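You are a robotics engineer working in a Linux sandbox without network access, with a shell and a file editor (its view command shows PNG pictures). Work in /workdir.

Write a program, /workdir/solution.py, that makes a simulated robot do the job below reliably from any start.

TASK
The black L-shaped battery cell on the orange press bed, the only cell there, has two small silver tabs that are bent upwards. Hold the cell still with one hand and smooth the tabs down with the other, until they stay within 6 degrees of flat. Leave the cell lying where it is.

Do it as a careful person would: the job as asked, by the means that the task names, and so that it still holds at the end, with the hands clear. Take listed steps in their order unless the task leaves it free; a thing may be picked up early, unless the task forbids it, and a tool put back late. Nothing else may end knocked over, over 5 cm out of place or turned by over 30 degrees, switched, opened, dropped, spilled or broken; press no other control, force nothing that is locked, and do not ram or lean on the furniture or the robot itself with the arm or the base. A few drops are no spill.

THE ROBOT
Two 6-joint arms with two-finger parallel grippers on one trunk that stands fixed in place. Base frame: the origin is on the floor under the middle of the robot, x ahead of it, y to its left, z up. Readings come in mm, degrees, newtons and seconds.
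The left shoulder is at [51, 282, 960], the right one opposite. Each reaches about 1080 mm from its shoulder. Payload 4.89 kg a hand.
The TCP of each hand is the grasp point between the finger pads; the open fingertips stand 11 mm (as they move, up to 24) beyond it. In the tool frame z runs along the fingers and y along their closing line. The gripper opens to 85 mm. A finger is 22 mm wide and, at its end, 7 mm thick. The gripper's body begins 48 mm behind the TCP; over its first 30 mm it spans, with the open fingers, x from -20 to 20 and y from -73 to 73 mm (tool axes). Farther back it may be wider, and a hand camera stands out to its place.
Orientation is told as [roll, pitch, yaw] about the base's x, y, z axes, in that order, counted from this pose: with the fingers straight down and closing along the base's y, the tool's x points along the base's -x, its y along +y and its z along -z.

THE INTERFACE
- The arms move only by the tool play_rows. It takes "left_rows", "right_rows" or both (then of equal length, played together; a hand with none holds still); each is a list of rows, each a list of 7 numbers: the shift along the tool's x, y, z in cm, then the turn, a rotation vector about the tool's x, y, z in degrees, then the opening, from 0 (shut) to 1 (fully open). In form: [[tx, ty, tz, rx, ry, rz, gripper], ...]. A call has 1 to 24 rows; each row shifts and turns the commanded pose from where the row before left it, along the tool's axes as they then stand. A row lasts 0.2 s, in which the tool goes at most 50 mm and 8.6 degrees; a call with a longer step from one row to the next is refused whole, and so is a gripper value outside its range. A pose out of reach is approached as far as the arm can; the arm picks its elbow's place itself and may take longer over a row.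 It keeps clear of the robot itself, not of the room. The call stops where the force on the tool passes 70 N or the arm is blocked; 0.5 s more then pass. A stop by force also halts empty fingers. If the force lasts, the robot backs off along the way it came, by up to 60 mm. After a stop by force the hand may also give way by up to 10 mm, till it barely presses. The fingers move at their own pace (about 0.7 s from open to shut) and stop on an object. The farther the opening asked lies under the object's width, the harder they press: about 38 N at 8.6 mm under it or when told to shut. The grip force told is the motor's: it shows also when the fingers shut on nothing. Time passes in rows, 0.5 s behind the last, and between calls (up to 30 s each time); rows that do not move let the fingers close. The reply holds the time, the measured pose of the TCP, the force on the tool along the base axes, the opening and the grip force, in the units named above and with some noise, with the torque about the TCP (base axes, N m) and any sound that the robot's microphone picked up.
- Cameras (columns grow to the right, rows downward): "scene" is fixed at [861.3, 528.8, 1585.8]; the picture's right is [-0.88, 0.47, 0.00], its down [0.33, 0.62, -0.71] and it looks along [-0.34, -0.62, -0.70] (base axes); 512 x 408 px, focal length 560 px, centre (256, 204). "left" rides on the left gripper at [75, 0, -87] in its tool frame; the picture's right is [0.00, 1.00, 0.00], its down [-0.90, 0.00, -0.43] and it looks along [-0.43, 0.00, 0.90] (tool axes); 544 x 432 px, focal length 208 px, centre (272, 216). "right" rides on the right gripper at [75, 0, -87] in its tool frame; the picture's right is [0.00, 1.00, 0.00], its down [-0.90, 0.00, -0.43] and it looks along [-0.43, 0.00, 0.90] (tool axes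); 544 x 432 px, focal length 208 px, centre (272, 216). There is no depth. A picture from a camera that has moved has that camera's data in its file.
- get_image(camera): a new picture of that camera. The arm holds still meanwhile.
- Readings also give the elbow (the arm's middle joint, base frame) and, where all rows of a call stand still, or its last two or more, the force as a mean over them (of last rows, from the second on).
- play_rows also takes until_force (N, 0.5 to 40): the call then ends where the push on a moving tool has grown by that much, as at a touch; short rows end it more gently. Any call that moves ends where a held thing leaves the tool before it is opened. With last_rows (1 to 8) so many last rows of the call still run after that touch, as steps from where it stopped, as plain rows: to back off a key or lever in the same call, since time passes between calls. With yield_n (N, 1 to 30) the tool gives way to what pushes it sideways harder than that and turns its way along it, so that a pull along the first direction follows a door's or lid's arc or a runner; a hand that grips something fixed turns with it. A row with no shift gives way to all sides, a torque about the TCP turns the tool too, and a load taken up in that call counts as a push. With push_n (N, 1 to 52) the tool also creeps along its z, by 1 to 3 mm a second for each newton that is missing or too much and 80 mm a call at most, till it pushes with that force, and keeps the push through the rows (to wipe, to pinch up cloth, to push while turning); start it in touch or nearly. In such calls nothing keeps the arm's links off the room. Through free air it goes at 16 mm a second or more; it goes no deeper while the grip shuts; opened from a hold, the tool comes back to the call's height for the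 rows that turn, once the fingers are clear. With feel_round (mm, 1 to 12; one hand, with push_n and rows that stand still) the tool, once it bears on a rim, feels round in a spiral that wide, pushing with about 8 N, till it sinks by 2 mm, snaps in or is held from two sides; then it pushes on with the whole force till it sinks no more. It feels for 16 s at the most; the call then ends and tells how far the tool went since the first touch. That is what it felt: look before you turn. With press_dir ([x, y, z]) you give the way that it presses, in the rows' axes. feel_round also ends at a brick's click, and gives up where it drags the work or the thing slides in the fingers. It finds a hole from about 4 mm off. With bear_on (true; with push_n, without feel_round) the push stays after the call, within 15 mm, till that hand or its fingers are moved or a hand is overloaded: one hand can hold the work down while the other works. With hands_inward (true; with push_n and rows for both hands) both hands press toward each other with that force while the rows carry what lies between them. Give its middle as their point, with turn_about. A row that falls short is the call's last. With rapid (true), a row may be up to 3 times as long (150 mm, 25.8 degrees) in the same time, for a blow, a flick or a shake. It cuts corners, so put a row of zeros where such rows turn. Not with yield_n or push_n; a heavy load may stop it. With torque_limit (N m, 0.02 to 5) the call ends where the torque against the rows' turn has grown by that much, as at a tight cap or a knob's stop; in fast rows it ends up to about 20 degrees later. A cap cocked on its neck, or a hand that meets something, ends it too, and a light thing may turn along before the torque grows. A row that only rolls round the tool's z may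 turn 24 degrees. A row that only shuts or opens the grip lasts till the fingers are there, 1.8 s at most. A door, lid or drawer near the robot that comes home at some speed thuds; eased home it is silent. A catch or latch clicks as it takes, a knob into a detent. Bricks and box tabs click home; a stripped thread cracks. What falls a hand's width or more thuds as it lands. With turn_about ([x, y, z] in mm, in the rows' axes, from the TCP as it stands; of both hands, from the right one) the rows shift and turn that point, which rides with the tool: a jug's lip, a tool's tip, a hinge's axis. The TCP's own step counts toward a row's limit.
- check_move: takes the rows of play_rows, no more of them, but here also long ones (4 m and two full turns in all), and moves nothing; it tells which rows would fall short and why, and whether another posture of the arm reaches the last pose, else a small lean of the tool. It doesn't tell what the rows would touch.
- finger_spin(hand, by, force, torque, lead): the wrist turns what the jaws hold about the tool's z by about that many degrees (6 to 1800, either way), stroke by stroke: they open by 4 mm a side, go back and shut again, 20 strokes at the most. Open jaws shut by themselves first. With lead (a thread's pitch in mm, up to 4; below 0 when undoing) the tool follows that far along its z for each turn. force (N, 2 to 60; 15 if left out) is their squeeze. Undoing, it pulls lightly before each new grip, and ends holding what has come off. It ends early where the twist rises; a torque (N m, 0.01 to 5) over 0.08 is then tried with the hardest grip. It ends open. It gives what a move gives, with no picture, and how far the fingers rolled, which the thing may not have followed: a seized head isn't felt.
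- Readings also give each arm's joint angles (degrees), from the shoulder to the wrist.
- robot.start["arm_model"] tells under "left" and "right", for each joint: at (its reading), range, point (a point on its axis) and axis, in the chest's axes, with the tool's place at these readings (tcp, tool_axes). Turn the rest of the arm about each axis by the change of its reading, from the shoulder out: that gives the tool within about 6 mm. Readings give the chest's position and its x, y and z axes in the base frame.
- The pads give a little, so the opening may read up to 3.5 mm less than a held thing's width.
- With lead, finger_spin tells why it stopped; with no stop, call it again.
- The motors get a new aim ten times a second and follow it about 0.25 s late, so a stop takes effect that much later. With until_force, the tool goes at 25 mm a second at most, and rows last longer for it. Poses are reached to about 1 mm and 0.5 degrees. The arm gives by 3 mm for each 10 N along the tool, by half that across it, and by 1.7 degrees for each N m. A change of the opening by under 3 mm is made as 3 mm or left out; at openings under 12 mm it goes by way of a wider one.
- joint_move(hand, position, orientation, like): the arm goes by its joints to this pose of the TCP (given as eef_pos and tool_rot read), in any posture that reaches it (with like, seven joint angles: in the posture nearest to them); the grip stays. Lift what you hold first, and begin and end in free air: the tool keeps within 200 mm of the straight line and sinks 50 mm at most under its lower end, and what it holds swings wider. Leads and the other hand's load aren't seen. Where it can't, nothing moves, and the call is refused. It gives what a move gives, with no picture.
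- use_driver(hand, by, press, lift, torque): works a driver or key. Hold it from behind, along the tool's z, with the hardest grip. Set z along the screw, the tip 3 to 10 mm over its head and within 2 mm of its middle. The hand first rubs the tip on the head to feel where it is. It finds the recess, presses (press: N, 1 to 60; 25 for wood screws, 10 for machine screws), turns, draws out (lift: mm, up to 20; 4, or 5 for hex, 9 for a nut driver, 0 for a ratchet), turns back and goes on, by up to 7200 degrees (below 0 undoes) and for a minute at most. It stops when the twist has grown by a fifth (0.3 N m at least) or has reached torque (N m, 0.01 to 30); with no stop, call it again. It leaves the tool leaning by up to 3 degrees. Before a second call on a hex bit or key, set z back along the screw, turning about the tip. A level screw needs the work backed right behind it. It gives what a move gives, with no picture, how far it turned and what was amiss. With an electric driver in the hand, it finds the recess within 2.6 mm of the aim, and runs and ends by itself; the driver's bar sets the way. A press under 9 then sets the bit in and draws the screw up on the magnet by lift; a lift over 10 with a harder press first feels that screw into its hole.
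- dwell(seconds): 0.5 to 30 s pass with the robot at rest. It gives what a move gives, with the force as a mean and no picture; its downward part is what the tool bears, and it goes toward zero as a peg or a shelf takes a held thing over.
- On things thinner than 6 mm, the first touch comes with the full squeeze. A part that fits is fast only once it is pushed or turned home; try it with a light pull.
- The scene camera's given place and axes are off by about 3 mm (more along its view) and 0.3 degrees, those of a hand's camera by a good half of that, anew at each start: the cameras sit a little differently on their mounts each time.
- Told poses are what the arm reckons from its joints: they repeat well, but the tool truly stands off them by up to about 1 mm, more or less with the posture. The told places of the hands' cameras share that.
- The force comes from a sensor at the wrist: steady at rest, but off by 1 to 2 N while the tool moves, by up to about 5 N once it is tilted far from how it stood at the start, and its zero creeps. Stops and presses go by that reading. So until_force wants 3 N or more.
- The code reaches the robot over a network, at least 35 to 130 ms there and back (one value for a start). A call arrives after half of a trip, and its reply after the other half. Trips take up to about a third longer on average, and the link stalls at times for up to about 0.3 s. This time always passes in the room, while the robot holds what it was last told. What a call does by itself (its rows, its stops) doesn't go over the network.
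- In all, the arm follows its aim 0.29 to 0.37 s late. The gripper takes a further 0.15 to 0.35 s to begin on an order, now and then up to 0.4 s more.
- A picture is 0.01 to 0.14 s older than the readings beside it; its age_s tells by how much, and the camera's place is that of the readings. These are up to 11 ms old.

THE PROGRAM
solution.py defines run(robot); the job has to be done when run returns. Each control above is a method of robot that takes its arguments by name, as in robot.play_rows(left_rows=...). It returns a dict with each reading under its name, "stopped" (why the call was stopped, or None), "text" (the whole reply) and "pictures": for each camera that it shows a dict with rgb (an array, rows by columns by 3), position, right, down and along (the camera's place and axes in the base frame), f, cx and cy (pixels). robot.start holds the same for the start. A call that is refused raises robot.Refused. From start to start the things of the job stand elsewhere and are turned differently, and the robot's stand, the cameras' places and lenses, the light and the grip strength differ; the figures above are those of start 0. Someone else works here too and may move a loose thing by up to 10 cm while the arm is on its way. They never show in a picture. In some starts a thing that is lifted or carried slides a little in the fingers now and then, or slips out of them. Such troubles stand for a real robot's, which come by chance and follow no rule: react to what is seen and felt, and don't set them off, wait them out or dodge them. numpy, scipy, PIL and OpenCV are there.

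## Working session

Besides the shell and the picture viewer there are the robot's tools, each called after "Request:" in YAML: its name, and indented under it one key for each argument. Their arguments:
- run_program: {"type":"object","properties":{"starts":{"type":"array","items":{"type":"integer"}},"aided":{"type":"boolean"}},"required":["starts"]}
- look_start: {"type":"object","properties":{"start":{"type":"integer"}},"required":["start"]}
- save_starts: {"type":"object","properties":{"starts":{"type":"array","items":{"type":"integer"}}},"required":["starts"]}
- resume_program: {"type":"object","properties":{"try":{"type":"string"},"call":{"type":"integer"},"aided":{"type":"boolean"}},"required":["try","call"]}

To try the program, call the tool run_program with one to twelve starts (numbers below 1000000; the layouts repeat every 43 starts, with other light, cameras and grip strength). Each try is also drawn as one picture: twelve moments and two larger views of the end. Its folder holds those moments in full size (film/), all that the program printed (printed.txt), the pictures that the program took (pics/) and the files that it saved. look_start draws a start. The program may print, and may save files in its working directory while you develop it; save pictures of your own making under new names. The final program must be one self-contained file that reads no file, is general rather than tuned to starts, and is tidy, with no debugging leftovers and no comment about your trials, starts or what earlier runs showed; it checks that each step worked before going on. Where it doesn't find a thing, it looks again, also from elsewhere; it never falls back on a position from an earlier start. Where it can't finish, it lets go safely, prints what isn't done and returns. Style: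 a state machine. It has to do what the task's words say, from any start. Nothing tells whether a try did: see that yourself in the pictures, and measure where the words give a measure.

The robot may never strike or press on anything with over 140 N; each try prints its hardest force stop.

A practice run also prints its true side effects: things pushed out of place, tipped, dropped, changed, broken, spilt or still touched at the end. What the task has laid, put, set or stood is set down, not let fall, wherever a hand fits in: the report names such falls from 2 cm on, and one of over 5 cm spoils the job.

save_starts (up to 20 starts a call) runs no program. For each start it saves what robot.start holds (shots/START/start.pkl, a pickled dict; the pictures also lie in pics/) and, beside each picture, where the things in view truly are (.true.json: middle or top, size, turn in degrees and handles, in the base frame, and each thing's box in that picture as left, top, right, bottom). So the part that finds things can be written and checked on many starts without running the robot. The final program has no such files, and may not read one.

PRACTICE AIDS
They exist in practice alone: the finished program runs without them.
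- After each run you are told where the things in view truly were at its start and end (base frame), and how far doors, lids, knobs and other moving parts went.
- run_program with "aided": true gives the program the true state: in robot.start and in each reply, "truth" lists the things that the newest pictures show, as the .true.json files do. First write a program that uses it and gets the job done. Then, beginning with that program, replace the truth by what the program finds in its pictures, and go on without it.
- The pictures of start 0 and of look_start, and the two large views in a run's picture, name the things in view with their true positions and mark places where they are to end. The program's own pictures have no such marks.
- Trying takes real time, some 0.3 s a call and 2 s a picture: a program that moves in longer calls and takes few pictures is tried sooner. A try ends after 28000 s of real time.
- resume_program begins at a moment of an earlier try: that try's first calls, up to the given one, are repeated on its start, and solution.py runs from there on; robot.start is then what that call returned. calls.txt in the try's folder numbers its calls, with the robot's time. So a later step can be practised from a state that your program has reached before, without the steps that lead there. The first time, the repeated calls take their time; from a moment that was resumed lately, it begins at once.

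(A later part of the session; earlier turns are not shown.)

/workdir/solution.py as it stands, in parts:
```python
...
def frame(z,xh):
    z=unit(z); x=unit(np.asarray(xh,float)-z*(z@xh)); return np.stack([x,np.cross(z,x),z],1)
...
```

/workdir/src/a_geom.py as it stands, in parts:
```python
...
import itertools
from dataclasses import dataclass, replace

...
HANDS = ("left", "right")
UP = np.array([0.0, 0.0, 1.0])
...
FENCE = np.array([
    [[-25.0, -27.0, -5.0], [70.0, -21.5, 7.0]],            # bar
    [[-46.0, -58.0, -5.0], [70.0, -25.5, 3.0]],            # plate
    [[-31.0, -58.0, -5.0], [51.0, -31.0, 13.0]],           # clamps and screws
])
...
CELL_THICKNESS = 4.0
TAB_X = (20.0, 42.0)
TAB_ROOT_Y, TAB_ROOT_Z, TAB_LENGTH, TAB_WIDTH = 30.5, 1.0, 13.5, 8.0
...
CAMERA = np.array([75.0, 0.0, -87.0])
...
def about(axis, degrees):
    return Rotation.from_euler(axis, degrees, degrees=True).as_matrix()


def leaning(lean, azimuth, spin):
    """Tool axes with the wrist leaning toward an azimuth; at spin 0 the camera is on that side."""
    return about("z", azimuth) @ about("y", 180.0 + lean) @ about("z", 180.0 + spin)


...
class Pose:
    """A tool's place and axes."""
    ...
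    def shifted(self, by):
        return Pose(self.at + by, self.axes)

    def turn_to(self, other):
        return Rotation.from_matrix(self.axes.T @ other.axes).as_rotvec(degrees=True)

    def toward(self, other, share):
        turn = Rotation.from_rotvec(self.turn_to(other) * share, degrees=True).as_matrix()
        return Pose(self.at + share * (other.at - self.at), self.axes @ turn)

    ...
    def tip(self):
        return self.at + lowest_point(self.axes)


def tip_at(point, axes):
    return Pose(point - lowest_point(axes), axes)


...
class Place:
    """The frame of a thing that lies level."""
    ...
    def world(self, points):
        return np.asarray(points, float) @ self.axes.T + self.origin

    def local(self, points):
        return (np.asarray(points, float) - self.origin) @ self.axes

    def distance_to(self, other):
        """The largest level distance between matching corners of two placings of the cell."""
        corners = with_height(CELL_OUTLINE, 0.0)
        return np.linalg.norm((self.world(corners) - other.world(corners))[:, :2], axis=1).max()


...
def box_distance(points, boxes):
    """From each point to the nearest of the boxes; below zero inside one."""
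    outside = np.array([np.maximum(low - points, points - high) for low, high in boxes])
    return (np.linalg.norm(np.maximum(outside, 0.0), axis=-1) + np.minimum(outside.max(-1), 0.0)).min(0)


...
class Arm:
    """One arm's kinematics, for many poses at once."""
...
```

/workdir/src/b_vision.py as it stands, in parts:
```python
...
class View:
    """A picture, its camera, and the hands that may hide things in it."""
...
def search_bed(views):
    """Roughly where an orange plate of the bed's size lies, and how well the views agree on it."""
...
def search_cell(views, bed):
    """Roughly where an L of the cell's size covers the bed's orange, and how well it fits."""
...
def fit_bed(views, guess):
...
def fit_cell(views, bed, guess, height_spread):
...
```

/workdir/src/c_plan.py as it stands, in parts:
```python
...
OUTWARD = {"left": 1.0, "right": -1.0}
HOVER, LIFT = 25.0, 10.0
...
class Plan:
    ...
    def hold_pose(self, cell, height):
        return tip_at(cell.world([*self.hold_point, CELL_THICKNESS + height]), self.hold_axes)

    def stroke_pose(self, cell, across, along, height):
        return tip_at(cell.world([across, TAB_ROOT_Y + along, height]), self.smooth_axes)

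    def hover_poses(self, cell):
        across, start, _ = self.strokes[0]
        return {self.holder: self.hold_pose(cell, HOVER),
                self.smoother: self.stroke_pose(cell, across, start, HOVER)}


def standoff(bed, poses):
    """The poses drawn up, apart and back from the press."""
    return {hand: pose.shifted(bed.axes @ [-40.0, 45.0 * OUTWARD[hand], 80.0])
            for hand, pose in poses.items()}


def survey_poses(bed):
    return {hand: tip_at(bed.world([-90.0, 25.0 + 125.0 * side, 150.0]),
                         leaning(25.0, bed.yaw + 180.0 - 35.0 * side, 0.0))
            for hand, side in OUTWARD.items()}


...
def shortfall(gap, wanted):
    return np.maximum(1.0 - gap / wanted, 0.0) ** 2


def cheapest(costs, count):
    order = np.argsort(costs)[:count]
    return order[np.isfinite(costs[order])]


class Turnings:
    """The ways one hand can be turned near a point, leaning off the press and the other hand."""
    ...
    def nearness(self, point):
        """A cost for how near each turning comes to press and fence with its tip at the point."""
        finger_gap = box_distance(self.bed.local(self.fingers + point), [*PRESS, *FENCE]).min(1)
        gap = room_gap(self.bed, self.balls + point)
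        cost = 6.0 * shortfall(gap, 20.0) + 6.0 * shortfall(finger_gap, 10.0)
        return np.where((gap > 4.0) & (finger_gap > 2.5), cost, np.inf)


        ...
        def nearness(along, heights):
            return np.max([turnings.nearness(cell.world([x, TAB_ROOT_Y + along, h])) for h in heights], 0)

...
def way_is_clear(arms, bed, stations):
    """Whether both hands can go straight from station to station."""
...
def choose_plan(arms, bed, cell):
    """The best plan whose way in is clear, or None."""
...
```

```bash
cd /workdir; cat >> src/c_plan.py <<'E'

def inspection_poses(arms, bed, cell):
    """Poses in which one hand's camera sees the tabs from the side, the other hand waiting."""
    middle = cell.world([np.mean(TAB_X), TAB_ROOT_Y + TAB_LENGTH / 2, 0.0])
    waiting, rated = survey_poses(bed), []
    for hand in HANDS:
        turnings = Turnings(arms[hand], hand, bed, middle)
        for back in (0.0, 30.0):
            point = middle + bed.axes @ [-back, 0.0, HOVER]
            cameras = np.array([tip_at(point, axes).at + axes @ CAMERA for axes in turnings.axes])
            rays = (cameras - middle) @ cell.axes
            skew = np.abs(rays[:, 0]) / np.linalg.norm(rays, axis=1) / np.hypot(rays[:, 0], rays[:, 2])
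            grazing = shortfall(rays[:, 2] / np.linalg.norm(rays, axis=1), 0.6)
            cost = turnings.nearness(point) + 0.3 * turnings.awkward + 30.0 * grazing - 1000.0 * skew
            rated += [(cost[k], {**waiting, hand: tip_at(point, turnings.axes[k])}, hand)
                      for k in cheapest(cost, 20)]
    for _, poses, hand in sorted(rated, key=lambda option: option[0]):
        way = [{**waiting, hand: standoff(bed, poses)[hand]}, poses]
        if way_is_clear(arms, bed, [waiting, *way]):
            return hand, way
    return None, []


def shift_off_fence(bed, cell):
    """The least shift of the cell that leaves its tabs room to go flat beside the fence."""
    tabs = cell.world([[x + side * TAB_WIDTH / 2, TAB_ROOT_Y + along, 0.0] for x in TAB_X
                       for side in (-1.0, 1.0) for along in np.linspace(0.0, TAB_LENGTH, 4)])
    if box_distance(bed.local(tabs), FENCE).min() > -0.5:
        return np.zeros(3)
    shifts = [bed.axes @ about("z", azimuth)[:, 0] * length
              for length in np.arange(1.0, 16.0) for azimuth in range(0, 360, 45)]
    return next((shift for shift in shifts if box_distance(bed.local(tabs + shift), FENCE).min() > 2.0),
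                np.zeros(3))

E
cat > src/d_job.py <<'E'
# ---------------------------------------------------------------- motion

class Trouble(Exception):
    """A step didn't work."""


class Hands:
    """The two shut hands, moved by poses in the base frame."""

    def __init__(self, robot):
        self.robot, self.reading = robot, robot.start

    def pose(self, hand):
        axes = about("xyz", self.reading[f"{hand}_tool_rot"]) @ np.diag([-1.0, 1.0, -1.0])
        return Pose(np.array(self.reading[f"{hand}_eef_pos"], float), axes)

    def support(self, hand):
        """The upward force on a hand."""
        return self.reading[f"{hand}_force"][2]

    def views(self, cameras=(*HANDS, "scene")):
        poses = {hand: self.pose(hand) for hand in HANDS}
        return [View(self.robot.get_image(camera=camera)["pictures"][camera], camera, poses)
                for camera in cameras]

    def rows(self, hand, goal, count):
        start = self.pose(hand)
        step, turn = (goal.at - start.at) / count / 10.0, start.turn_to(goal) / count
        return [[*(step @ start.toward(goal, k / count).axes).tolist(), *turn.tolist(), 0.0]
                for k in range(count)]

    def play(self, goals, step, **options):
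        """Go straight to the goals by at most step mm a row; gives why it stopped, or None."""
        count = int(np.ceil(max(max(np.linalg.norm(goal.at - self.pose(hand).at) / step,
                                    np.linalg.norm(self.pose(hand).turn_to(goal)) / 7.0, 1.0)
                                for hand, goal in goals.items())))
        rows = {f"{hand}_rows": self.rows(hand, goal, count) for hand, goal in goals.items()}
        for first in range(0, count, 24):
            self.reading = self.robot.play_rows(
                **{name: some[first:first + 24] for name, some in rows.items()}, **options)
            if self.reading["stopped"]:
                return self.reading["stopped"]
        return None

    def move(self, goals, step=30.0):
        """Go through free air, and check the arrival."""
        for _ in range(3):
            stopped = self.play(goals, step)
            if stopped:
                raise Trouble(f"a move was stopped: {stopped}")
            if all(np.linalg.norm(goal.at - self.pose(hand).at) < 1.5
                   and np.linalg.norm(self.pose(hand).turn_to(goal)) < 1.5 for hand, goal in goals.items()):
                return
        raise Trouble("a hand didn't reach its pose")

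    def touch(self, hand, depth):
        """Sink until the fingertips meet something; tells whether they did."""
        return self.play({hand: self.pose(hand).shifted(-depth * UP)}, 1.2, until_force=TOUCH_FORCE) is not None

    def press(self, hand, force, shift, rows, **options):
        """Keep pressing down with a force for some rows, while sliding by a shift."""
        pose = self.pose(hand)
        self.reading = self.robot.play_rows(
            **{f"{hand}_rows": self.rows(hand, pose.shifted(shift), rows)},
            push_n=force, press_dir=(-UP @ pose.axes).tolist(), **options)
        if self.reading["stopped"]:
            raise Trouble(f"a press was stopped: {self.reading['stopped']}")


# ---------------------------------------------------------------- the job

TOUCH_FORCE, HOLD_FORCE, STROKE_FORCE = 4.0, 12.0, 4.0
FLAT = 6.0
MOST_SURVEYS = 7
# Where the hands look for the bed from: x, y off the middle, z, lean, and swing to the side.
LOOKOUTS = ((400.0, 220.0, 1150.0, 30.0, 0.0), (400.0, 260.0, 1250.0, 20.0, 25.0),
            (400.0, 220.0, 1250.0, 35.0, -30.0), (330.0, 220.0, 1200.0, 5.0, 0.0))


class State(Enum):
    FIND_BED = auto()
    SURVEY = auto()
    APPROACH = auto()
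    HOLD = auto()
    MAKE_ROOM = auto()
    SMOOTH = auto()
    INSPECT = auto()
    DONE = auto()
    GIVE_UP = auto()


def lookout_poses(x, y, z, lean, swing):
    return {hand: Pose(np.array([x, y * side, z]), leaning(lean, 180.0 - swing * side, 0.0))
            for hand, side in OUTWARD.items()}


class Job:
    """Each state's method does its step, checks it, and gives the next state."""

    def __init__(self, robot):
        self.hands = Hands(robot)
        self.arms = {hand: Arm(robot.start, hand) for hand in HANDS}
        self.bed = self.cell = self.plan = None
        self.way_in = []  # the stations that the hands went through beyond the survey poses
        self.lookouts, self.surveys = list(LOOKOUTS), 0
        self.unloaded = {}
        self.problem = "nothing was tried"

    def find_bed(self):
        """Look for the bed from one lookout after the other."""
        if not self.lookouts:
            return State.GIVE_UP
        self.hands.move(lookout_poses(*self.lookouts.pop(0)))
        views = self.hands.views()
        rough, agreement = search_bed(views)
        bed, share = fit_bed(views, rough)
        print('bed', bed, agreement, share)
        if agreement < 1.0 or share < 0.35:
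            self.problem = "the orange bed wasn't found"
            return State.FIND_BED
        self.bed = bed
        return State.SURVEY

    def survey(self):
        """Measure the bed and the cell from close by, and plan both hands' work."""
        self.surveys += 1
        if self.surveys > MOST_SURVEYS:
            return State.GIVE_UP
        self.withdraw()
        views = self.hands.views()
        bed, share = fit_bed(views, self.bed)
        if share < 0.35:
            self.problem = "the orange bed wasn't found again from close by"
            return State.FIND_BED
        self.bed = bed
        rough, score = search_cell(views, bed)
        self.cell, cell_share = fit_cell(views, bed, rough, 0.3)
        print('survey', bed, share, self.cell, score, cell_share)
        if score < 0.4 or cell_share < 0.5:
            self.problem = "the cell wasn't found on the bed"
            return State.FIND_BED
        shift = shift_off_fence(bed, self.cell)
        self.plan = choose_plan(self.arms, bed, Place(*(self.cell.origin + shift), self.cell.yaw))
        if self.plan is None:
            self.problem = "there is no room for both hands at the cell"
            return State.GIVE_UP
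        return State.APPROACH

    def approach(self):
        """Bring both hands over the cell, making sure on the way that it still lies there."""
        self.advance(standoff(self.bed, self.plan.hover_poses(self.cell)))
        self.aim(8.0)
        self.advance(self.plan.hover_poses(self.cell), 15.0)
        self.aim(5.0)
        return State.HOLD

    def hold(self):
        """Pin the cell to the bed."""
        holder = self.plan.holder
        self.hands.move({holder: self.plan.hold_pose(self.cell, 6.0)}, 8.0)
        self.unloaded = {hand: self.hands.support(hand) for hand in HANDS}
        touched = self.hands.touch(holder, 14.0)
        height = self.hands.pose(holder).tip[2] - self.cell.z
        print('hold touch', touched, height, self.unloaded, self.hands.reading[holder+'_force'])
        if not touched or abs(height - CELL_THICKNESS) > 3.5:
            raise Trouble("the holding hand didn't meet the cell's top")
        self.hands.press(holder, HOLD_FORCE, np.zeros(3), 8, bear_on=True)
        self.check_hold()
        self.aim(5.0)
        return State.MAKE_ROOM if shift_off_fence(self.bed, self.cell).any() else State.SMOOTH

    def make_room(self):
        """A tab over the fence can't go flat: ease the cell just far enough off it."""
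        self.hands.press(self.plan.holder, HOLD_FORCE, shift_off_fence(self.bed, self.cell), 10, bear_on=True)
        self.check_hold()
        return State.SMOOTH

    def smooth(self):
        """Stroke each tab from root to tip against the bed."""
        smoother = self.plan.smoother
        for across, start, end in self.plan.strokes:
            self.hands.move({smoother: self.plan.stroke_pose(self.cell, across, start, LIFT)}, 8.0)
            self.hands.move({smoother: self.plan.stroke_pose(self.cell, across, start, 6.0)}, 8.0)
            f0=self.hands.support(smoother)
            touched = self.hands.touch(smoother, 14.0)
            print('touch', touched, self.cell.local(self.hands.pose(smoother).tip).round(1), f0, self.hands.reading[smoother+'_force'])
            self.hands.press(smoother, STROKE_FORCE, np.zeros(3), 4)
            print('press', self.cell.local(self.hands.pose(smoother).tip).round(1), self.hands.reading[smoother+'_force'])
            self.hands.press(smoother, STROKE_FORCE, self.cell.axes[:, 1] * (end - start), 8)
            print('stroke', self.cell.local(self.hands.pose(smoother).tip).round(1), self.hands.reading[smoother+'_force'])
            self.hands.play({smoother: self.hands.pose(smoother).shifted((LIFT + 2.0) * UP)}, 6.0)
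            self.check_hold()
        return State.INSPECT

    def inspect(self):
        """Let go, and see from the side whether the tabs stay flat."""
        self.withdraw()
        hand, way = inspection_poses(self.arms, self.bed, self.cell)
        for poses in way:
            self.advance(poses, 20.0)
        views = self.hands.views([hand])
        return State.DONE

    def aim(self, tolerance):
        """Refine the cell's place with the hands' cameras."""
        cell, share = fit_cell(self.hands.views(HANDS), self.bed, self.cell, 0.3)
        print('aim', cell, share)
        if share < 0.5 or cell.distance_to(self.cell) > tolerance:
            raise Trouble("the cell is no longer where it was")
        self.cell = cell

    def check_hold(self):
        holder = self.plan.holder
        print('hold', self.cell.local(self.hands.pose(holder).tip).round(1), self.hands.reading[holder+'_force'])
        if self.hands.support(holder) - self.unloaded[holder] < HOLD_FORCE / 2:
            raise Trouble("the holding hand lost its pressure on the cell")

    def advance(self, poses, step=30.0):
        self.way_in.append(poses)
        self.hands.move(poses, step)

    def withdraw(self):
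        """Lift off, the smoothing hand first, and go back the way the hands came."""
        for hand in (self.plan.smoother, self.plan.holder) if self.way_in else ():
            pose = self.hands.pose(hand)
            if pose.tip[2] < self.bed.z + LIFT:
                self.hands.play({hand: pose.shifted(1.5 * LIFT * UP)}, 5.0)
        while self.way_in:
            self.hands.move(self.way_in[-1], 20.0)
            self.way_in.pop()
        self.hands.move(survey_poses(self.bed))

    def run(self):
        steps = {State.FIND_BED: self.find_bed, State.SURVEY: self.survey, State.APPROACH: self.approach,
                 State.HOLD: self.hold, State.MAKE_ROOM: self.make_room, State.SMOOTH: self.smooth,
                 State.INSPECT: self.inspect}
        state = State.FIND_BED
        while state in steps:
            try:
                state = steps[state]()
            except (Trouble, self.hands.robot.Refused) as trouble:
                print(f"{state.name}: {trouble}")
                self.problem = str(trouble)
                state = State.SURVEY if self.bed else State.FIND_BED
        if self.bed:
            self.withdraw()
        print("The tabs are flat." if state is State.DONE else f"Not done: the tabs aren't flat, as {self.problem}.")


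def run(robot):
    Job(robot).run()
E
sed -i 's/^from dataclasses import dataclass, replace/from dataclasses import dataclass\nfrom enum import Enum, auto/' src/a_geom.py
cat > spy.py <<'E'


# ---- development spy
import pickle as _pk
_run=run
class _Spy:
    def __init__(s,r): s.r=r; s.start=r.start; s.Refused=r.Refused; s.log=[]; s.last=r.start
    def tru(s,r):
        th=r.get('truth')
        if not th: return None
        try:
            c=max([t for t in th if t['name']=='battery cell'],key=lambda t:t['centre'][2]); tb=max([t for t in th if t['name']=='cell tabs'],key=lambda t:t['centre'][2])
            return c['centre'],c['yaw'],tb['now']
        except Exception: return None
    def play_rows(s,**k):
        r=s.r.play_rows(**k); s.last=r
        s.log.append(('play',{a:b for a,b in k.items()},{a:b for a,b in r.items() if a not in('pictures','truth')},s.tru(r)))
        if VERB and ('push_n' in k or 'until_force' in k): print('   T',s.tru(r))
        return r
    def get_image(s,camera):
        r=s.r.get_image(camera=camera)
        s.log.append(('pic',camera,r['pictures'][camera],{a:b for a,b in s.last.items() if a not in('pictures','truth')},s.tru(r)))
        return r
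    def __getattr__(s,a): return getattr(s.r,a)
VERB=True
def run(robot):
    s=_Spy(robot)
    np.set_printoptions(precision=1,suppress=True)
    Place.__repr__=lambda p:f'({p.x:.1f} {p.y:.1f} {p.z:.1f} {p.yaw:.1f})'
    try: _run(s)
    finally: _pk.dump(s.log,open('log.pkl','wb'))
E
cat > mk.sh <<'E'
#!/bin/bash
cd /workdir
cat src/a_geom.py > solution.py
for f in src/b_vision.py src/c_plan.py src/d_job.py; do echo >> solution.py; echo >> solution.py; cat $f >> solution.py; done
[ "$1" = spy ] && cat spy.py >> solution.py
python -c "import ast;ast.parse(open('solution.py').read())"
E
chmod +x mk.sh; ./mk.sh spy
```

```text
(no output)
```

Request:
run_program:
  starts: [0]
  aided: true

```text
start 0: the program ran to its end; ended at 62 s after 41 calls; force stops 0; side effects: none; picture: runs/014_start0/film.png
truly, at the start (base frame, mm): battery cell middle [833.0, 80.0, 877.0], turned 175.0 degrees; cell tabs middle [799.0, 46.0, 878.0], turned to 18.0 degrees (shut 0.0, open 20.0); battery cell middle [730.0, 249.0, 862.0], turned -89.0 degrees; battery cell middle [727.0, 372.0, 862.0], turned -89.0 degrees; cell tabs middle [768.0, 219.0, 863.0], turned to 12.7 degrees (shut 0.0, open 20.0); cell tabs middle [764.0, 343.0, 863.0], turned to 17.4 degrees (shut 0.0, open 20.0); green press button middle [768.0, -60.0, 836.0], slid to -0.0 (shut 0.0, open 3.0); cell tray middle [826.0, 313.0, 861.0], turned -89.0 degrees; battery cell middle [826.0, 375.0, 862.0], turned -88.0 degrees; cell tray middle [826.0, 313.0, 852.0], turned -89.0 degrees; cell tray middle [826.0, 313.0, 842.0], turned -89.0 degrees
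truly, at the end (base frame, mm): battery cell middle [833.0, 80.0, 877.0], turned 175.0 degrees; cell tabs middle [799.0, 45.0, 877.0], turned to 4.6 degrees (shut 0.0, open 20.0); cell tabs middle [768.0, 219.0, 863.0], turned to 12.7 degrees (shut 0.0, open 20.0); battery cell middle [730.0, 249.0, 862.0], turned -89.0 degrees; green press button middle [768.0, -60.0, 836.0], slid to -0.0 (shut 0.0, open 3.0); counter reset button middle [771.0, -8.0, 836.0], slid to -0.0 (shut 0.0, open 2.0); press ram middle [929.0, 0.0, 931.0], slid to 0.0 (shut 0.0, open 10.0); press power switch middle [748.0, -70.0, 789.0], turned to 22.0 degrees (shut -22.0, open 22.0); cell tray middle [826.0, 313.0, 861.0], turned -89.0 degrees; cell tray middle [826.0, 313.0, 852.0], turned -89.0 degrees; battery cell middle [928.0, 253.0, 862.0], turned -89.0 degrees; cell tray middle [826.0, 313.0, 842.0], turned -89.0 degrees; battery cell middle [727.0, 372.0, 862.0], turned -89.0 degrees; cell tray middle [826.0, 313.0, 833.0], turned -89.0 degrees; cell tray middle [826.0, 313.0, 823.0], turned -89.0 degrees; battery cell middle [826.0, 375.0, 862.0], turned -88.0 degrees
truly, parts that move: cell tabs turns from 0 (shut) to 20 (open) degrees: 18 at the start, -4 to 18 on the way, 4.6 at the end; cell tabs turns from 0 (shut) to 20 (open) degrees: 12.7 at the start, 12.7 to 12.7 on the way, 12.7 at the end; cell tabs turns from 0 (shut) to 20 (open) degrees: 17.4 at the start, 17.4 to 17.4 on the way, 17.4 at the end; green press button slides from 0 (shut) to 3 (open) mm: -0 at the start, -0 to -0 on the way, -0 at the end; cell tabs turns from 0 (shut) to 20 (open) degrees: 18 at the start, 18 to 18 on the way, 18 at the end; press ram slides from 0 (shut) to 10 (open) mm: 0 at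 the start, 0 to 0 on the way, 0 at the end; press power switch turns from -22 (shut) to 22 (open) degrees: 22 at the start, 22 to 22 on the way, 22 at the end; cell tabs turns from 0 (shut) to 20 (open) degrees: 17.4 at the start, 17.4 to 17.4 on the way, 17.4 at the end
bed (828.0 -2.7 873.9 0.2) 4.0310583 0.8
survey (827.7 -4.2 872.0 -0.0) 0.6476190476190476 (835.5 75.5 870.0 175.1) 0.73437744 0.753731343283582
aim (832.6 79.1 875.3 174.7) 0.7746478873239436
aim (832.6 79.1 874.9 174.9) 0.6432432432432432
   T ([833.0, 80.0, 877.0], 175.0, 18.0)
hold touch True 3.6749282258360836 {'left': 0.1, 'right': -1.6} [1.5, 0.2, 1.5]
   T ([833.0, 80.0, 877.0], 175.0, 18.0)
hold [ 31.5 -18.    3.5] [-0.3, 0.6, 11.3]
aim (832.9 78.9 874.9 175.1) 0.5730337078651685
   T ([833.0, 80.0, 877.0], 175.0, -4.0)
touch True [42.1 36.3  1.7] -1.7 [-1.2, 0.4, -0.9]
   T ([833.0, 80.0, 877.0], 175.0, -4.0)
press [42.2 35.7  1.4] [-1.1, 0.9, 5.2]
   T ([833.0, 80.0, 877.0], 175.0, -4.0)
stroke [42.1 41.1  1.1] [-1.4, 2.3, 3.2]
hold [ 31.7 -18.3   3.5] [0.3, 0.7, 10.9]
   T ([833.0, 80.0, 877.0], 175.0, -4.0)
touch True [19.8 36.2  1.7] -1.6 [-1.3, -0.3, -0.8]
   T ([833.0, 80.0, 877.0], 175.0, -4.0)
press [19.5 36.2  1.4] [-2.0, 0.1, 5.0]
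   T ([833.0, 80.0, 877.0], 175.0, -4.0)
stroke [19.5 41.1  1. ] [-0.8, 2.3, 3.3]
hold [ 31.7 -18.3   3.5] [-0.5, 0.9, 11.7]
The tabs are flat.
```

```bash
cd /workdir; python - <<'E'
s=open('spy.py').read()
s=s.replace("VERB=True\n","VERB=True\n_print=print\ndef print(*a):\n    with open('dbg.txt','a') as f: _print(*a,file=f)\n    if isinstance(a[0],str) and (a[0][:1].isupper()): _print(*a)\n")
open('spy.py','w').write(s)
E
./mk.sh spy
```

```text
(no output)
```

Request:
run_program:
  starts: [5,7,20,28,29,36,38,32]
  aided: true

```text
start 5: the program ran to its end; ended at 51 s after 35 calls; force stops 0; side effects: none; picture: runs/015_start5/film.png
truly, at the start (base frame, mm): battery cell middle [584.0, 11.0, 877.0], turned -68.0 degrees; cell tabs middle [630.0, -4.0, 878.0], turned to 18.0 degrees (shut 0.0, open 20.0); cell tabs middle [518.0, 169.0, 863.0], turned to 12.7 degrees (shut 0.0, open 20.0); battery cell middle [480.0, 199.0, 862.0], turned -89.0 degrees; cell tabs middle [514.0, 293.0, 863.0], turned to 17.4 degrees (shut 0.0, open 20.0); cell tray middle [576.0, 263.0, 861.0], turned -89.0 degrees; cell tray middle [576.0, 263.0, 852.0], turned -89.0 degrees; battery cell middle [477.0, 322.0, 862.0], turned -89.0 degrees; battery cell middle [576.0, 325.0, 862.0], turned -88.0 degrees; cell tabs middle [613.0, 295.0, 863.0], turned to 17.4 degrees (shut 0.0, open 20.0); cell tray middle [576.0, 263.0, 842.0], turned -89.0 degrees; cell tray middle [576.0, 263.0, 833.0], turned -89.0 degrees; battery cell middle [678.0, 203.0, 862.0], turned -89.0 degrees; cell tray middle [576.0, 263.0, 823.0], turned -89.0 degrees; cell tray middle [576.0, 263.0, 814.0], turned -89.0 degrees; battery cell middle [674.0, 327.0, 862.0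], turned -89.0 degrees
truly, at the end (base frame, mm): battery cell middle [584.0, 11.0, 877.0], turned -68.0 degrees; cell tabs middle [630.0, -4.0, 877.0], turned to 4.6 degrees (shut 0.0, open 20.0); cell tabs middle [518.0, 169.0, 863.0], turned to 12.7 degrees (shut 0.0, open 20.0); battery cell middle [480.0, 199.0, 862.0], turned -89.0 degrees; green press button middle [518.0, -110.0, 836.0], slid to -0.0 (shut 0.0, open 3.0); counter reset button middle [521.0, -58.0, 836.0], slid to -0.0 (shut 0.0, open 2.0); press ram middle [679.0, -50.0, 931.0], slid to 0.0 (shut 0.0, open 10.0); press power switch middle [498.0, -120.0, 789.0], turned to 22.0 degrees (shut -22.0, open 22.0); cell tray middle [576.0, 263.0, 861.0], turned -89.0 degrees; cell tray middle [576.0, 263.0, 852.0], turned -89.0 degrees; battery cell middle [678.0, 203.0, 862.0], turned -89.0 degrees; cell tray middle [576.0, 263.0, 842.0], turned -89.0 degrees; battery cell middle [477.0, 322.0, 862.0], turned -89.0 degrees; cell tray middle [576.0, 263.0, 833.0], turned -89.0 degrees; cell tray middle [576.0, 263.0, 823.0], turned -89.0 degrees; battery cell middle [576.0, 325.0, 862.0], turned -88.0 degrees
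truly, parts that move: cell tabs turns from 0 (shut) to 20 (open) degrees: 18 at the start, -4 to 18 on the way, 4.6 at the end; cell tabs turns from 0 (shut) to 20 (open) degrees: 12.7 at the start, 12.7 to 12.7 on the way, 12.7 at the end; cell tabs turns from 0 (shut) to 20 (open) degrees: 17.4 at the start, 17.4 to 17.4 on the way, 17.4 at the end; cell tabs turns from 0 (shut) to 20 (open) degrees: 17.4 at the start, 17.4 to 17.4 on the way, 17.4 at the end; green press button slides from 0 (shut) to 3 (open) mm: -0 at the start, -0 to -0 on the way, -0 at the end; counter reset button slides from 0 (shut) to 2 (open) mm: -0 at the start, -0 to -0 on the way, -0 at the end; press ram slides from 0 (shut) to 10 (open) mm: 0 at the start, 0 to 0 on the way, 0 at the end; press power switch turns from -22 (shut) to 22 (open) degrees: 22 at the start, 22 to 22 on the way, 22 at the end
The tabs are flat.

start 7: the program ran to its end; ended at 62 s after 42 calls; force stops 0; side effects: none; picture: runs/015_start7/film.png
truly, at the start (base frame, mm): battery cell middle [770.0, 40.0, 877.0], turned -154.0 degrees; cell tabs middle [759.0, -7.0, 878.0], turned to 18.0 degrees (shut 0.0, open 20.0); battery cell middle [680.0, 249.0, 862.0], turned -89.0 degrees; battery cell middle [677.0, 372.0, 862.0], turned -89.0 degrees; cell tabs middle [718.0, 219.0, 863.0], turned to 12.7 degrees (shut 0.0, open 20.0); cell tabs middle [714.0, 343.0, 863.0], turned to 17.4 degrees (shut 0.0, open 20.0); green press button middle [718.0, -60.0, 836.0], slid to -0.0 (shut 0.0, open 3.0); press power switch middle [698.0, -70.0, 789.0], turned to 22.0 degrees (shut -22.0, open 22.0); cell tray middle [776.0, 313.0, 861.0], turned -89.0 degrees; battery cell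 middle [776.0, 375.0, 862.0], turned -88.0 degrees; cell tray middle [776.0, 313.0, 852.0], turned -89.0 degrees; cell tray middle [776.0, 313.0, 842.0], turned -89.0 degrees; press ram middle [879.0, 0.0, 931.0], slid to 0.0 (shut 0.0, open 10.0); cell tray middle [776.0, 313.0, 833.0], turned -89.0 degrees; cell tray middle [776.0, 313.0, 823.0], turned -89.0 degrees; cell tabs middle [813.0, 345.0, 863.0], turned to 17.4 degrees (shut 0.0, open 20.0)
truly, at the end (base frame, mm): battery cell middle [770.0, 40.0, 877.0], turned -154.0 degrees; cell tabs middle [759.0, -7.0, 877.0], turned to 4.6 degrees (shut 0.0, open 20.0); cell tabs middle [718.0, 219.0, 863.0], turned to 12.7 degrees (shut 0.0, open 20.0); battery cell middle [680.0, 249.0, 862.0], turned -89.0 degrees; green press button middle [718.0, -60.0, 836.0], slid to -0.0 (shut 0.0, open 3.0); counter reset button middle [721.0, -8.0, 836.0], slid to -0.0 (shut 0.0, open 2.0); press ram middle [879.0, 0.0, 931.0], slid to 0.0 (shut 0.0, open 10.0); press power switch middle [698.0, -70.0, 789.0], turned to 22.0 degrees (shut -22.0, open 22.0); cell tray middle [776.0, 313.0, 861.0], turned -89.0 degrees; cell tray middle [776.0, 313.0, 852.0], turned -89.0 degrees; battery cell middle [878.0, 253.0, 862.0], turned -89.0 degrees; cell tray middle [776.0, 313.0, 842.0], turned -89.0 degrees; battery cell middle [677.0, 372.0, 862.0], turned -89.0 degrees; cell tray middle [776.0, 313.0, 833.0], turned -89.0 degrees; cell tray middle [776.0, 313.0, 823.0], turned -89.0 degrees; battery cell middle [776.0, 375.0, 862.0], turned -88.0 degrees
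truly, parts that move: cell tabs turns from 0 (shut) to 20 (open) degrees: 18 at the start, 4.6 to 18 on the way, 4.6 at the end; cell tabs turns from 0 (shut) to 20 (open) degrees: 12.7 at the start, 12.7 to 12.7 on the way, 12.7 at the end; cell tabs turns from 0 (shut) to 20 (open) degrees: 17.4 at the start, 17.4 to 17.4 on the way, 17.4 at the end; green press button slides from 0 (shut) to 3 (open) mm: -0 at the start, -0 to -0 on the way, -0 at the end; press power switch turns from -22 (shut) to 22 (open) degrees: 22 at the start, 22 to 22 on the way, 22 at the end; press ram slides from 0 (shut) to 10 (open) mm: 0 at the start, 0 to 0 on the way, 0 at the end; cell tabs turns from 0 (shut) to 20 (open) degrees: 17.4 at the start, 17.4 to 17.4 on the way, 17.4 at the end; counter reset button slides from 0 (shut) to 2 (open) mm: -0 at the start, -0 to -0 on the way, -0 at the end
The tabs are flat.

start 20: the program ran to its end; ended at 56 s after 41 calls; force stops 0; side effects: none; picture: runs/015_start20/film.png
truly, at the start (base frame, mm): battery cell middle [400.0, -25.0, 877.0], turned 152.0 degrees; cell tabs middle [355.0, -43.0, 878.0], turned to 18.0 degrees (shut 0.0, open 20.0); battery cell middle [527.0, 153.0, 862.0], turned -89.0 degrees; cell tabs middle [562.0, 247.0, 863.0], turned to 17.4 degrees (shut 0.0, open 20.0); cell tabs middle [463.0, 245.0, 863.0], turned to 17.4 degrees (shut 0.0, open 20.0); battery cell middle [524.0, 277.0, 862.0], turned -89.0 degrees; cell tabs middle [565.0, 124.0, 863.0], turned to 16.5 degrees (shut 0.0, open 20.0); cell tray middle [426.0, 213.0, 861.0], turned -89.0 degrees; press ram middle [529.0, -100.0, 931.0], slid to 0.0 (shut 0.0, open 10.0); cell tray middle [426.0, 213.0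, 852.0], turned -89.0 degrees; battery cell middle [425.0, 275.0, 862.0], turned -88.0 degrees; cell tray middle [426.0, 213.0, 842.0], turned -89.0 degrees; desk fan vanes middle [763.0, -155.0, 1075.0], turned to 0.0 degrees (shut 0.0, open 180.0); cell tray middle [426.0, 213.0, 833.0], turned -89.0 degrees; cell tabs middle [364.0, 243.0, 863.0], turned to 17.4 degrees (shut 0.0, open 20.0); cell tabs middle [368.0, 119.0, 863.0], turned to 12.7 degrees (shut 0.0, open 20.0)
truly, at the end (base frame, mm): battery cell middle [400.0, -25.0, 877.0], turned 152.0 degrees; cell tabs middle [355.0, -43.0, 877.0], turned to 4.6 degrees (shut 0.0, open 20.0); cell tabs middle [368.0, 119.0, 863.0], turned to 12.7 degrees (shut 0.0, open 20.0); battery cell middle [330.0, 149.0, 862.0], turned -89.0 degrees; green press button middle [368.0, -160.0, 836.0], slid to -0.0 (shut 0.0, open 3.0); counter reset button middle [371.0, -108.0, 836.0], slid to -0.0 (shut 0.0, open 2.0); press ram middle [529.0, -100.0, 931.0], slid to 0.0 (shut 0.0, open 10.0); press power switch middle [348.0, -170.0, 789.0], turned to 22.0 degrees (shut -22.0, open 22.0); cell tray middle [426.0, 213.0, 861.0], turned -89.0 degrees; cell tray middle [426.0, 213.0, 852.0], turned -89.0 degrees; battery cell middle [527.0, 153.0, 862.0], turned -89.0 degrees; cell tray middle [426.0, 213.0, 842.0], turned -89.0 degrees; battery cell middle [327.0, 273.0, 862.0], turned -88.0 degrees; cell tray middle [426.0, 213.0, 833.0], turned -89.0 degrees; cell tray middle [426.0, 213.0, 823.0], turned -89.0 degrees; battery cell middle [425.0, 275.0, 862.0], turned -88.0 degrees
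truly, parts that move: cell tabs turns from 0 (shut) to 20 (open) degrees: 18 at the start, -4 to 18 on the way, -4 at the end; cell tabs turns from 0 (shut) to 20 (open) degrees: 17.4 at the start, 17.4 to 17.4 on the way, 17.4 at the end; cell tabs turns from 0 (shut) to 20 (open) degrees: 17.4 at the start, 17.4 to 17.4 on the way, 17.4 at the end; cell tabs turns from 0 (shut) to 20 (open) degrees: 16.5 at the start, 16.5 to 16.5 on the way, 16.5 at the end; press ram slides from 0 (shut) to 10 (open) mm: 0 at the start, 0 to 0 on the way, 0 at the end; desk fan vanes turns from 0 (shut) to 180 (open) degrees: 0 at the start, 0 to 0 on the way, 0 at the end; cell tabs turns from 0 (shut) to 20 (open) degrees: 17.4 at the start, 17.4 to 17.4 on the way, 17.4 at the end; cell tabs turns from 0 (shut) to 20 (open) degrees: 12.7 at the start, 12.7 to 12.7 on the way, 12.7 at the end
The tabs are flat.

start 28: the program ran to its end; ended at 50 s after 38 calls; force stops 0; side effects: none; picture: runs/015_start28/film.png
truly, at the start (base frame, mm): battery cell middle [728.0, 78.0, 877.0], turned -31.0 degrees; cell tabs middle [773.0, 94.0, 878.0], turned to 18.0 degrees (shut 0.0, open 20.0); battery cell middle [627.0, 372.0, 862.0], turned -89.0 degrees; battery cell middle [630.0, 249.0, 862.0], turned -89.0 degrees; cell tabs middle [664.0, 343.0, 863.0], turned to 17.4 degrees (shut 0.0, open 20.0); cell tabs middle [668.0, 219.0, 863.0], turned to 12.7 degrees (shut 0.0, open 20.0); battery cell middle [726.0, 375.0, 862.0], turned -88.0 degrees; cell tray middle [726.0, 313.0, 861.0], turned -89.0 degrees; green press button middle [668.0, -60.0, 836.0], slid to -0.0 (shut 0.0, open 3.0); cell tray middle [726.0, 313.0, 852.0], turned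 -89.0 degrees; cell tray middle [726.0, 313.0, 842.0], turned -89.0 degrees; cell tray middle [726.0, 313.0, 833.0], turned -89.0 degrees; cell tabs middle [763.0, 345.0, 863.0], turned to 17.4 degrees (shut 0.0, open 20.0); counter reset button middle [671.0, -8.0, 836.0], slid to -0.0 (shut 0.0, open 2.0); cell tray middle [726.0, 313.0, 823.0], turned -89.0 degrees; press power switch middle [648.0, -70.0, 789.0], turned to 22.0 degrees (shut -22.0, open 22.0)
truly, at the end (base frame, mm): battery cell middle [728.0, 78.0, 877.0], turned -31.0 degrees; cell tabs middle [774.0, 94.0, 877.0], turned to 4.6 degrees (shut 0.0, open 20.0); cell tabs middle [668.0, 219.0, 863.0], turned to 12.7 degrees (shut 0.0, open 20.0); battery cell middle [630.0, 249.0, 862.0], turned -89.0 degrees; green press button middle [668.0, -60.0, 836.0], slid to -0.0 (shut 0.0, open 3.0); counter reset button middle [671.0, -8.0, 836.0], slid to -0.0 (shut 0.0, open 2.0); press ram middle [829.0, 0.0, 931.0], slid to 0.0 (shut 0.0, open 10.0); press power switch middle [648.0, -70.0, 789.0], turned to 22.0 degrees (shut -22.0, open 22.0); cell tray middle [726.0, 313.0, 861.0], turned -89.0 degrees; cell tabs middle [664.0, 343.0, 863.0], turned to 17.4 degrees (shut 0.0, open 20.0); cell tray middle [726.0, 313.0, 852.0], turned -89.0 degrees; cell tray middle [726.0, 313.0, 842.0], turned -89.0 degrees; battery cell middle [828.0, 253.0, 862.0], turned -89.0 degrees; battery cell middle [627.0, 372.0, 862.0], turned -89.0 degrees; cell tray middle [726.0, 313.0, 833.0], turned -89.0 degrees; cell tray middle [726.0, 313.0, 823.0], turned -89.0 degrees
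truly, parts that move: cell tabs turns from 0 (shut) to 20 (open) degrees: 18 at the start, -4 to 18 on the way, 4.6 at the end; cell tabs turns from 0 (shut) to 20 (open) degrees: 17.4 at the start, 17.4 to 17.4 on the way, 17.4 at the end; cell tabs turns from 0 (shut) to 20 (open) degrees: 12.7 at the start, 12.7 to 12.7 on the way, 12.7 at the end; green press button slides from 0 (shut) to 3 (open) mm: -0 at the start, -0 to -0 on the way, -0 at the end; cell tabs turns from 0 (shut) to 20 (open) degrees: 17.4 at the start, 17.4 to 17.4 on the way, 17.4 at the end; counter reset button slides from 0 (shut) to 2 (open) mm: -0 at the start, -0 to -0 on the way, -0 at the end; press power switch turns from -22 (shut) to 22 (open) degrees: 22 at the start, 22 to 22 on the way, 22 at the end; press ram slides from 0 (shut) to 10 (open) mm: 0 at the start, 0 to 0 on the way, 0 at the end
The tabs are flat.

start 29: the program ran to its end; ended at 66 s after 43 calls; force stops 0; side effects: none; picture: runs/015_start29/film.png
truly, at the start (base frame, mm): battery cell middle [902.0, -141.0, 877.0], turned 150.0 degrees; cell tabs middle [857.0, -158.0, 878.0], turned to 18.0 degrees (shut 0.0, open 20.0); green press button middle [868.0, -260.0, 836.0], slid to -0.0 (shut 0.0, open 3.0); counter reset button middle [871.0, -208.0, 836.0], slid to -0.0 (shut 0.0, open 2.0)
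truly, at the end (base frame, mm): battery cell middle [902.0, -141.0, 877.0], turned 150.0 degrees; cell tabs middle [857.0, -158.0, 877.0], turned to 4.6 degrees (shut 0.0, open 20.0); cell tabs middle [868.0, 19.0, 863.0], turned to 12.7 degrees (shut 0.0, open 20.0); battery cell middle [830.0, 49.0, 862.0], turned -89.0 degrees; green press button middle [868.0, -260.0, 836.0], slid to -0.0 (shut 0.0, open 3.0); counter reset button middle [871.0, -208.0, 836.0], slid to -0.0 (shut 0.0, open 2.0); press ram middle [1029.0, -200.0, 931.0], slid to 0.0 (shut 0.0, open 10.0); press power switch middle [848.0, -270.0, 789.0], turned to 22.0 degrees (shut -22.0, open 22.0); cell tray middle [926.0, 113.0, 861.0], turned -89.0 degrees; cell tray middle [926.0, 113.0, 852.0], turned -89.0 degrees; battery cell middle [1027.0, 53.0, 862.0], turned -89.0 degrees; cell tray middle [926.0, 113.0, 842.0], turned -89.0 degrees; battery cell middle [827.0, 173.0, 862.0], turned -88.0 degrees; cell tray middle [926.0, 113.0, 833.0], turned -89.0 degrees; cell tray middle [926.0, 113.0, 823.0], turned -89.0 degrees; cell tabs middle [963.0, 145.0, 863.0], turned to 17.4 degrees (shut 0.0, open 20.0)
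truly, parts that move: cell tabs turns from 0 (shut) to 20 (open) degrees: 18 at the start, 18 to 18 on the way, 18 at the end; green press button slides from 0 (shut) to 3 (open) mm: -0 at the start, -0 to -0 on the way, -0 at the end; counter reset button slides from 0 (shut) to 2 (open) mm: -0 at the start, -0 to -0 on the way, -0 at the end; cell tabs turns from 0 (shut) to 20 (open) degrees: 18 at the start, -4 to 18 on the way, 4.6 at the end; cell tabs turns from 0 (shut) to 20 (open) degrees: 12.7 at the start, 12.7 to 12.7 on the way, 12.7 at the end; press ram slides from 0 (shut) to 10 (open) mm: 0 at the start, 0 to 0 on the way, 0 at the end; cell tabs turns from 0 (shut) to 20 (open) degrees: 17.4 at the start, 17.4 to 17.4 on the way, 17.4 at the end; cell tabs turns from 0 (shut) to 20 (open) degrees: 17.4 at the start, 17.4 to 17.4 on the way, 17.4 at the end
The tabs are flat.

start 36: the program ran to its end; ended at 62 s after 44 calls; force stops 0; side effects: none; picture: runs/015_start36/film.png
truly, at the start (base frame, mm): battery cell middle [755.0, 31.0, 877.0], turned -144.0 degrees; cell tabs middle [752.0, -17.0, 878.0], turned to 18.0 degrees (shut 0.0, open 20.0); battery cell middle [680.0, 249.0, 862.0], turned -89.0 degrees; cell tabs middle [718.0, 219.0, 863.0], turned to 12.7 degrees (shut 0.0, open 20.0); battery cell middle [677.0, 372.0, 862.0], turned -89.0 degrees; cell tray middle [776.0, 313.0, 861.0], turned -89.0 degrees; green press button middle [718.0, -60.0, 836.0], slid to -0.0 (shut 0.0, open 3.0); cell tray middle [776.0, 313.0, 852.0], turned -89.0 degrees; cell tray middle [776.0, 313.0, 842.0], turned -89.0 degrees; battery cell middle [776.0, 375.0, 862.0], turned -88.0 degrees; cell tray middle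 [776.0, 313.0, 833.0], turned -89.0 degrees; cell tray middle [776.0, 313.0, 823.0], turned -89.0 degrees; press power switch middle [698.0, -70.0, 789.0], turned to 22.0 degrees (shut -22.0, open 22.0); cell tabs middle [813.0, 345.0, 863.0], turned to 17.4 degrees (shut 0.0, open 20.0); cell tray middle [776.0, 313.0, 814.0], turned -89.0 degrees; counter reset button middle [721.0, -8.0, 836.0], slid to -0.0 (shut 0.0, open 2.0)
truly, at the end (base frame, mm): battery cell middle [755.0, 40.0, 877.0], turned -145.0 degrees; cell tabs middle [752.0, -8.0, 877.0], turned to 10.4 degrees (shut 0.0, open 20.0); cell tabs middle [718.0, 219.0, 863.0], turned to 12.7 degrees (shut 0.0, open 20.0); battery cell middle [680.0, 249.0, 862.0], turned -89.0 degrees; green press button middle [718.0, -60.0, 836.0], slid to -0.0 (shut 0.0, open 3.0); counter reset button middle [721.0, -8.0, 836.0], slid to -0.0 (shut 0.0, open 2.0); press ram middle [879.0, 0.0, 931.0], slid to 0.0 (shut 0.0, open 10.0); press power switch middle [698.0, -70.0, 789.0], turned to 22.0 degrees (shut -22.0, open 22.0); cell tray middle [776.0, 313.0, 861.0], turned -89.0 degrees; cell tray middle [776.0, 313.0, 852.0], turned -89.0 degrees; battery cell middle [878.0, 253.0, 862.0], turned -89.0 degrees; cell tray middle [776.0, 313.0, 842.0], turned -89.0 degrees; battery cell middle [677.0, 372.0, 862.0], turned -89.0 degrees; cell tray middle [776.0, 313.0, 833.0], turned -89.0 degrees; cell tray middle [776.0, 313.0, 823.0], turned -89.0 degrees; battery cell middle [776.0, 375.0, 862.0], turned -88.0 degrees
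truly, parts that move: cell tabs turns from 0 (shut) to 20 (open) degrees: 18 at the start, 18 to 18 on the way, 18 at the end; cell tabs turns from 0 (shut) to 20 (open) degrees: 12.7 at the start, 12.7 to 12.7 on the way, 12.7 at the end; green press button slides from 0 (shut) to 3 (open) mm: -0 at the start, -0 to -0 on the way, -0 at the end; press power switch turns from -22 (shut) to 22 (open) degrees: 22 at the start, 22 to 22 on the way, 22 at the end; cell tabs turns from 0 (shut) to 20 (open) degrees: 17.4 at the start, 17.4 to 17.4 on the way, 17.4 at the end; counter reset button slides from 0 (shut) to 2 (open) mm: -0 at the start, -0 to -0 on the way, -0 at the end; press ram slides from 0 (shut) to 10 (open) mm: 0 at the start, 0 to 0 on the way, 0 at the end; cell tabs turns from 0 (shut) to 20 (open) degrees: 17.4 at the start, 17.4 to 17.4 on the way, 17.4 at the end
The tabs are flat.

start 38: the program ran to its end; ended at 59 s after 43 calls; force stops 0; side effects: none; picture: runs/015_start38/film.png
truly, at the start (base frame, mm): battery cell middle [817.0, 57.0, 877.0], turned -41.0 degrees; cell tabs middle [864.0, 65.0, 878.0], turned to 18.0 degrees (shut 0.0, open 20.0); battery cell middle [730.0, 249.0, 862.0], turned -89.0 degrees; battery cell middle [727.0, 372.0, 862.0], turned -89.0 degrees; cell tabs middle [764.0, 343.0, 863.0], turned to 17.4 degrees (shut 0.0, open 20.0); cell tabs middle [768.0, 219.0, 863.0], turned to 12.7 degrees (shut 0.0, open 20.0); cell tray middle [826.0, 313.0, 861.0], turned -89.0 degrees; battery cell middle [826.0, 375.0, 862.0], turned -88.0 degrees; cell tray middle [826.0, 313.0, 852.0], turned -89.0 degrees; cell tray middle [826.0, 313.0, 842.0], turned -89.0 degrees; cell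 tray middle [826.0, 313.0, 833.0], turned -89.0 degrees; cell tray middle [826.0, 313.0, 823.0], turned -89.0 degrees; cell tabs middle [863.0, 345.0, 863.0], turned to 17.4 degrees (shut 0.0, open 20.0); cell tray middle [826.0, 313.0, 814.0], turned -89.0 degrees; cell tray middle [826.0, 313.0, 804.0], turned -89.0 degrees; green press button middle [768.0, -60.0, 836.0], slid to -0.0 (shut 0.0, open 3.0)
truly, at the end (base frame, mm): battery cell middle [818.0, 57.0, 877.0], turned -41.0 degrees; cell tabs middle [865.0, 65.0, 877.0], turned to 4.6 degrees (shut 0.0, open 20.0); cell tabs middle [768.0, 219.0, 863.0], turned to 12.7 degrees (shut 0.0, open 20.0); battery cell middle [730.0, 249.0, 862.0], turned -89.0 degrees; green press button middle [768.0, -60.0, 836.0], slid to -0.0 (shut 0.0, open 3.0); counter reset button middle [771.0, -8.0, 836.0], slid to -0.0 (shut 0.0, open 2.0); press ram middle [929.0, 0.0, 931.0], slid to 0.0 (shut 0.0, open 10.0); press power switch middle [748.0, -70.0, 789.0], turned to 22.0 degrees (shut -22.0, open 22.0); cell tray middle [826.0, 313.0, 861.0], turned -89.0 degrees; cell tray middle [826.0, 313.0, 852.0], turned -89.0 degrees; battery cell middle [928.0, 253.0, 862.0], turned -89.0 degrees; cell tray middle [826.0, 313.0, 842.0], turned -89.0 degrees; battery cell middle [727.0, 372.0, 862.0], turned -89.0 degrees; cell tray middle [826.0, 313.0, 833.0], turned -89.0 degrees; cell tray middle [826.0, 313.0, 823.0], turned -89.0 degrees; cell tabs middle [863.0, 345.0, 863.0], turned to 17.4 degrees (shut 0.0, open 20.0)
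truly, parts that move: cell tabs turns from 0 (shut) to 20 (open) degrees: 18 at the start, -4 to 18 on the way, 4.6 at the end; cell tabs turns from 0 (shut) to 20 (open) degrees: 17.4 at the start, 17.4 to 17.4 on the way, 17.4 at the end; cell tabs turns from 0 (shut) to 20 (open) degrees: 12.7 at the start, 12.7 to 12.7 on the way, 12.7 at the end; cell tabs turns from 0 (shut) to 20 (open) degrees: 17.4 at the start, 17.4 to 17.4 on the way, 17.4 at the end; green press button slides from 0 (shut) to 3 (open) mm: -0 at the start, -0 to -0 on the way, -0 at the end; cell tabs turns from 0 (shut) to 20 (open) degrees: 18 at the start, 18 to 18 on the way, 18 at the end; press ram slides from 0 (shut) to 10 (open) mm: 0 at the start, 0 to 0 on the way, 0 at the end; press power switch turns from -22 (shut) to 22 (open) degrees: 22 at the start, 22 to 22 on the way, 22 at the end
The tabs are flat.

start 32: the program ran to its end; ended at 59 s after 43 calls; force stops 0; side effects: none; picture: runs/015_start32/film.png
truly, at the start (base frame, mm): battery cell middle [443.0, 19.0, 877.0], turned 88.0 degrees; cell tabs middle [407.0, 51.0, 878.0], turned to 18.0 degrees (shut 0.0, open 20.0); press ram middle [579.0, -50.0, 931.0], slid to 0.0 (shut 0.0, open 10.0); cell tabs middle [612.0, 297.0, 863.0], turned to 17.4 degrees (shut 0.0, open 20.0); battery cell middle [574.0, 327.0, 862.0], turned -89.0 degrees; desk fan vanes middle [813.0, -105.0, 1075.0], turned to 0.0 degrees (shut 0.0, open 180.0); cell tabs middle [513.0, 295.0, 863.0], turned to 17.4 degrees (shut 0.0, open 20.0); battery cell middle [578.0, 203.0, 862.0], turned -89.0 degrees; cell tray middle [476.0, 263.0, 861.0], turned -89.0 degrees; cell tabs middle [615.0, 173.0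, 863.0], turned to 16.5 degrees (shut 0.0, open 20.0); battery cell middle [476.0, 325.0, 862.0], turned -88.0 degrees; cell tray middle [476.0, 263.0, 852.0], turned -89.0 degrees; cell tray middle [476.0, 263.0, 842.0], turned -89.0 degrees; desk fan speed dial middle [785.0, -105.0, 857.0], turned to 0.0 degrees (shut 0.0, open 120.0); cell tabs middle [414.0, 293.0, 863.0], turned to 17.4 degrees (shut 0.0, open 20.0); cell tray middle [476.0, 263.0, 833.0], turned -89.0 degrees
truly, at the end (base frame, mm): battery cell middle [443.0, 19.0, 877.0], turned 88.0 degrees; cell tabs middle [407.0, 51.0, 877.0], turned to 4.6 degrees (shut 0.0, open 20.0); cell tabs middle [418.0, 169.0, 863.0], turned to 12.7 degrees (shut 0.0, open 20.0); battery cell middle [380.0, 199.0, 862.0], turned -89.0 degrees; green press button middle [418.0, -110.0, 836.0], slid to -0.0 (shut 0.0, open 3.0); counter reset button middle [421.0, -58.0, 836.0], slid to -0.0 (shut 0.0, open 2.0); press ram middle [579.0, -50.0, 931.0], slid to 0.0 (shut 0.0, open 10.0); press power switch middle [398.0, -120.0, 789.0], turned to 22.0 degrees (shut -22.0, open 22.0); cell tray middle [476.0, 263.0, 861.0], turned -89.0 degrees; cell tabs middle [414.0, 293.0, 863.0], turned to 17.4 degrees (shut 0.0, open 20.0); cell tray middle [476.0, 263.0, 852.0], turned -89.0 degrees; cell tray middle [476.0, 263.0, 842.0], turned -89.0 degrees; battery cell middle [578.0, 203.0, 862.0], turned -89.0 degrees; battery cell middle [377.0, 322.0, 862.0], turned -89.0 degrees; cell tray middle [476.0, 263.0, 833.0], turned -89.0 degrees; cell tray middle [476.0, 263.0, 823.0], turned -89.0 degrees
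truly, parts that move: cell tabs turns from 0 (shut) to 20 (open) degrees: 18 at the start, -4 to 18 on the way, 4.6 at the end; press ram slides from 0 (shut) to 10 (open) mm: 0 at the start, 0 to 0 on the way, 0 at the end; cell tabs turns from 0 (shut) to 20 (open) degrees: 17.4 at the start, 17.4 to 17.4 on the way, 17.4 at the end; desk fan vanes turns from 0 (shut) to 180 (open) degrees: 0 at the start, 0 to 0 on the way, 0 at the end; cell tabs turns from 0 (shut) to 20 (open) degrees: 17.4 at the start, 17.4 to 17.4 on the way, 17.4 at the end; cell tabs turns from 0 (shut) to 20 (open) degrees: 16.5 at the start, 16.5 to 16.5 on the way, 16.5 at the end; desk fan speed dial turns from 0 (shut) to 120 (open) degrees: 0 at the start, 0 to 0 on the way, 0 at the end; cell tabs turns from 0 (shut) to 20 (open) degrees: 17.4 at the start, 17.4 to 17.4 on the way, 17.4 at the end
The tabs are flat.
```

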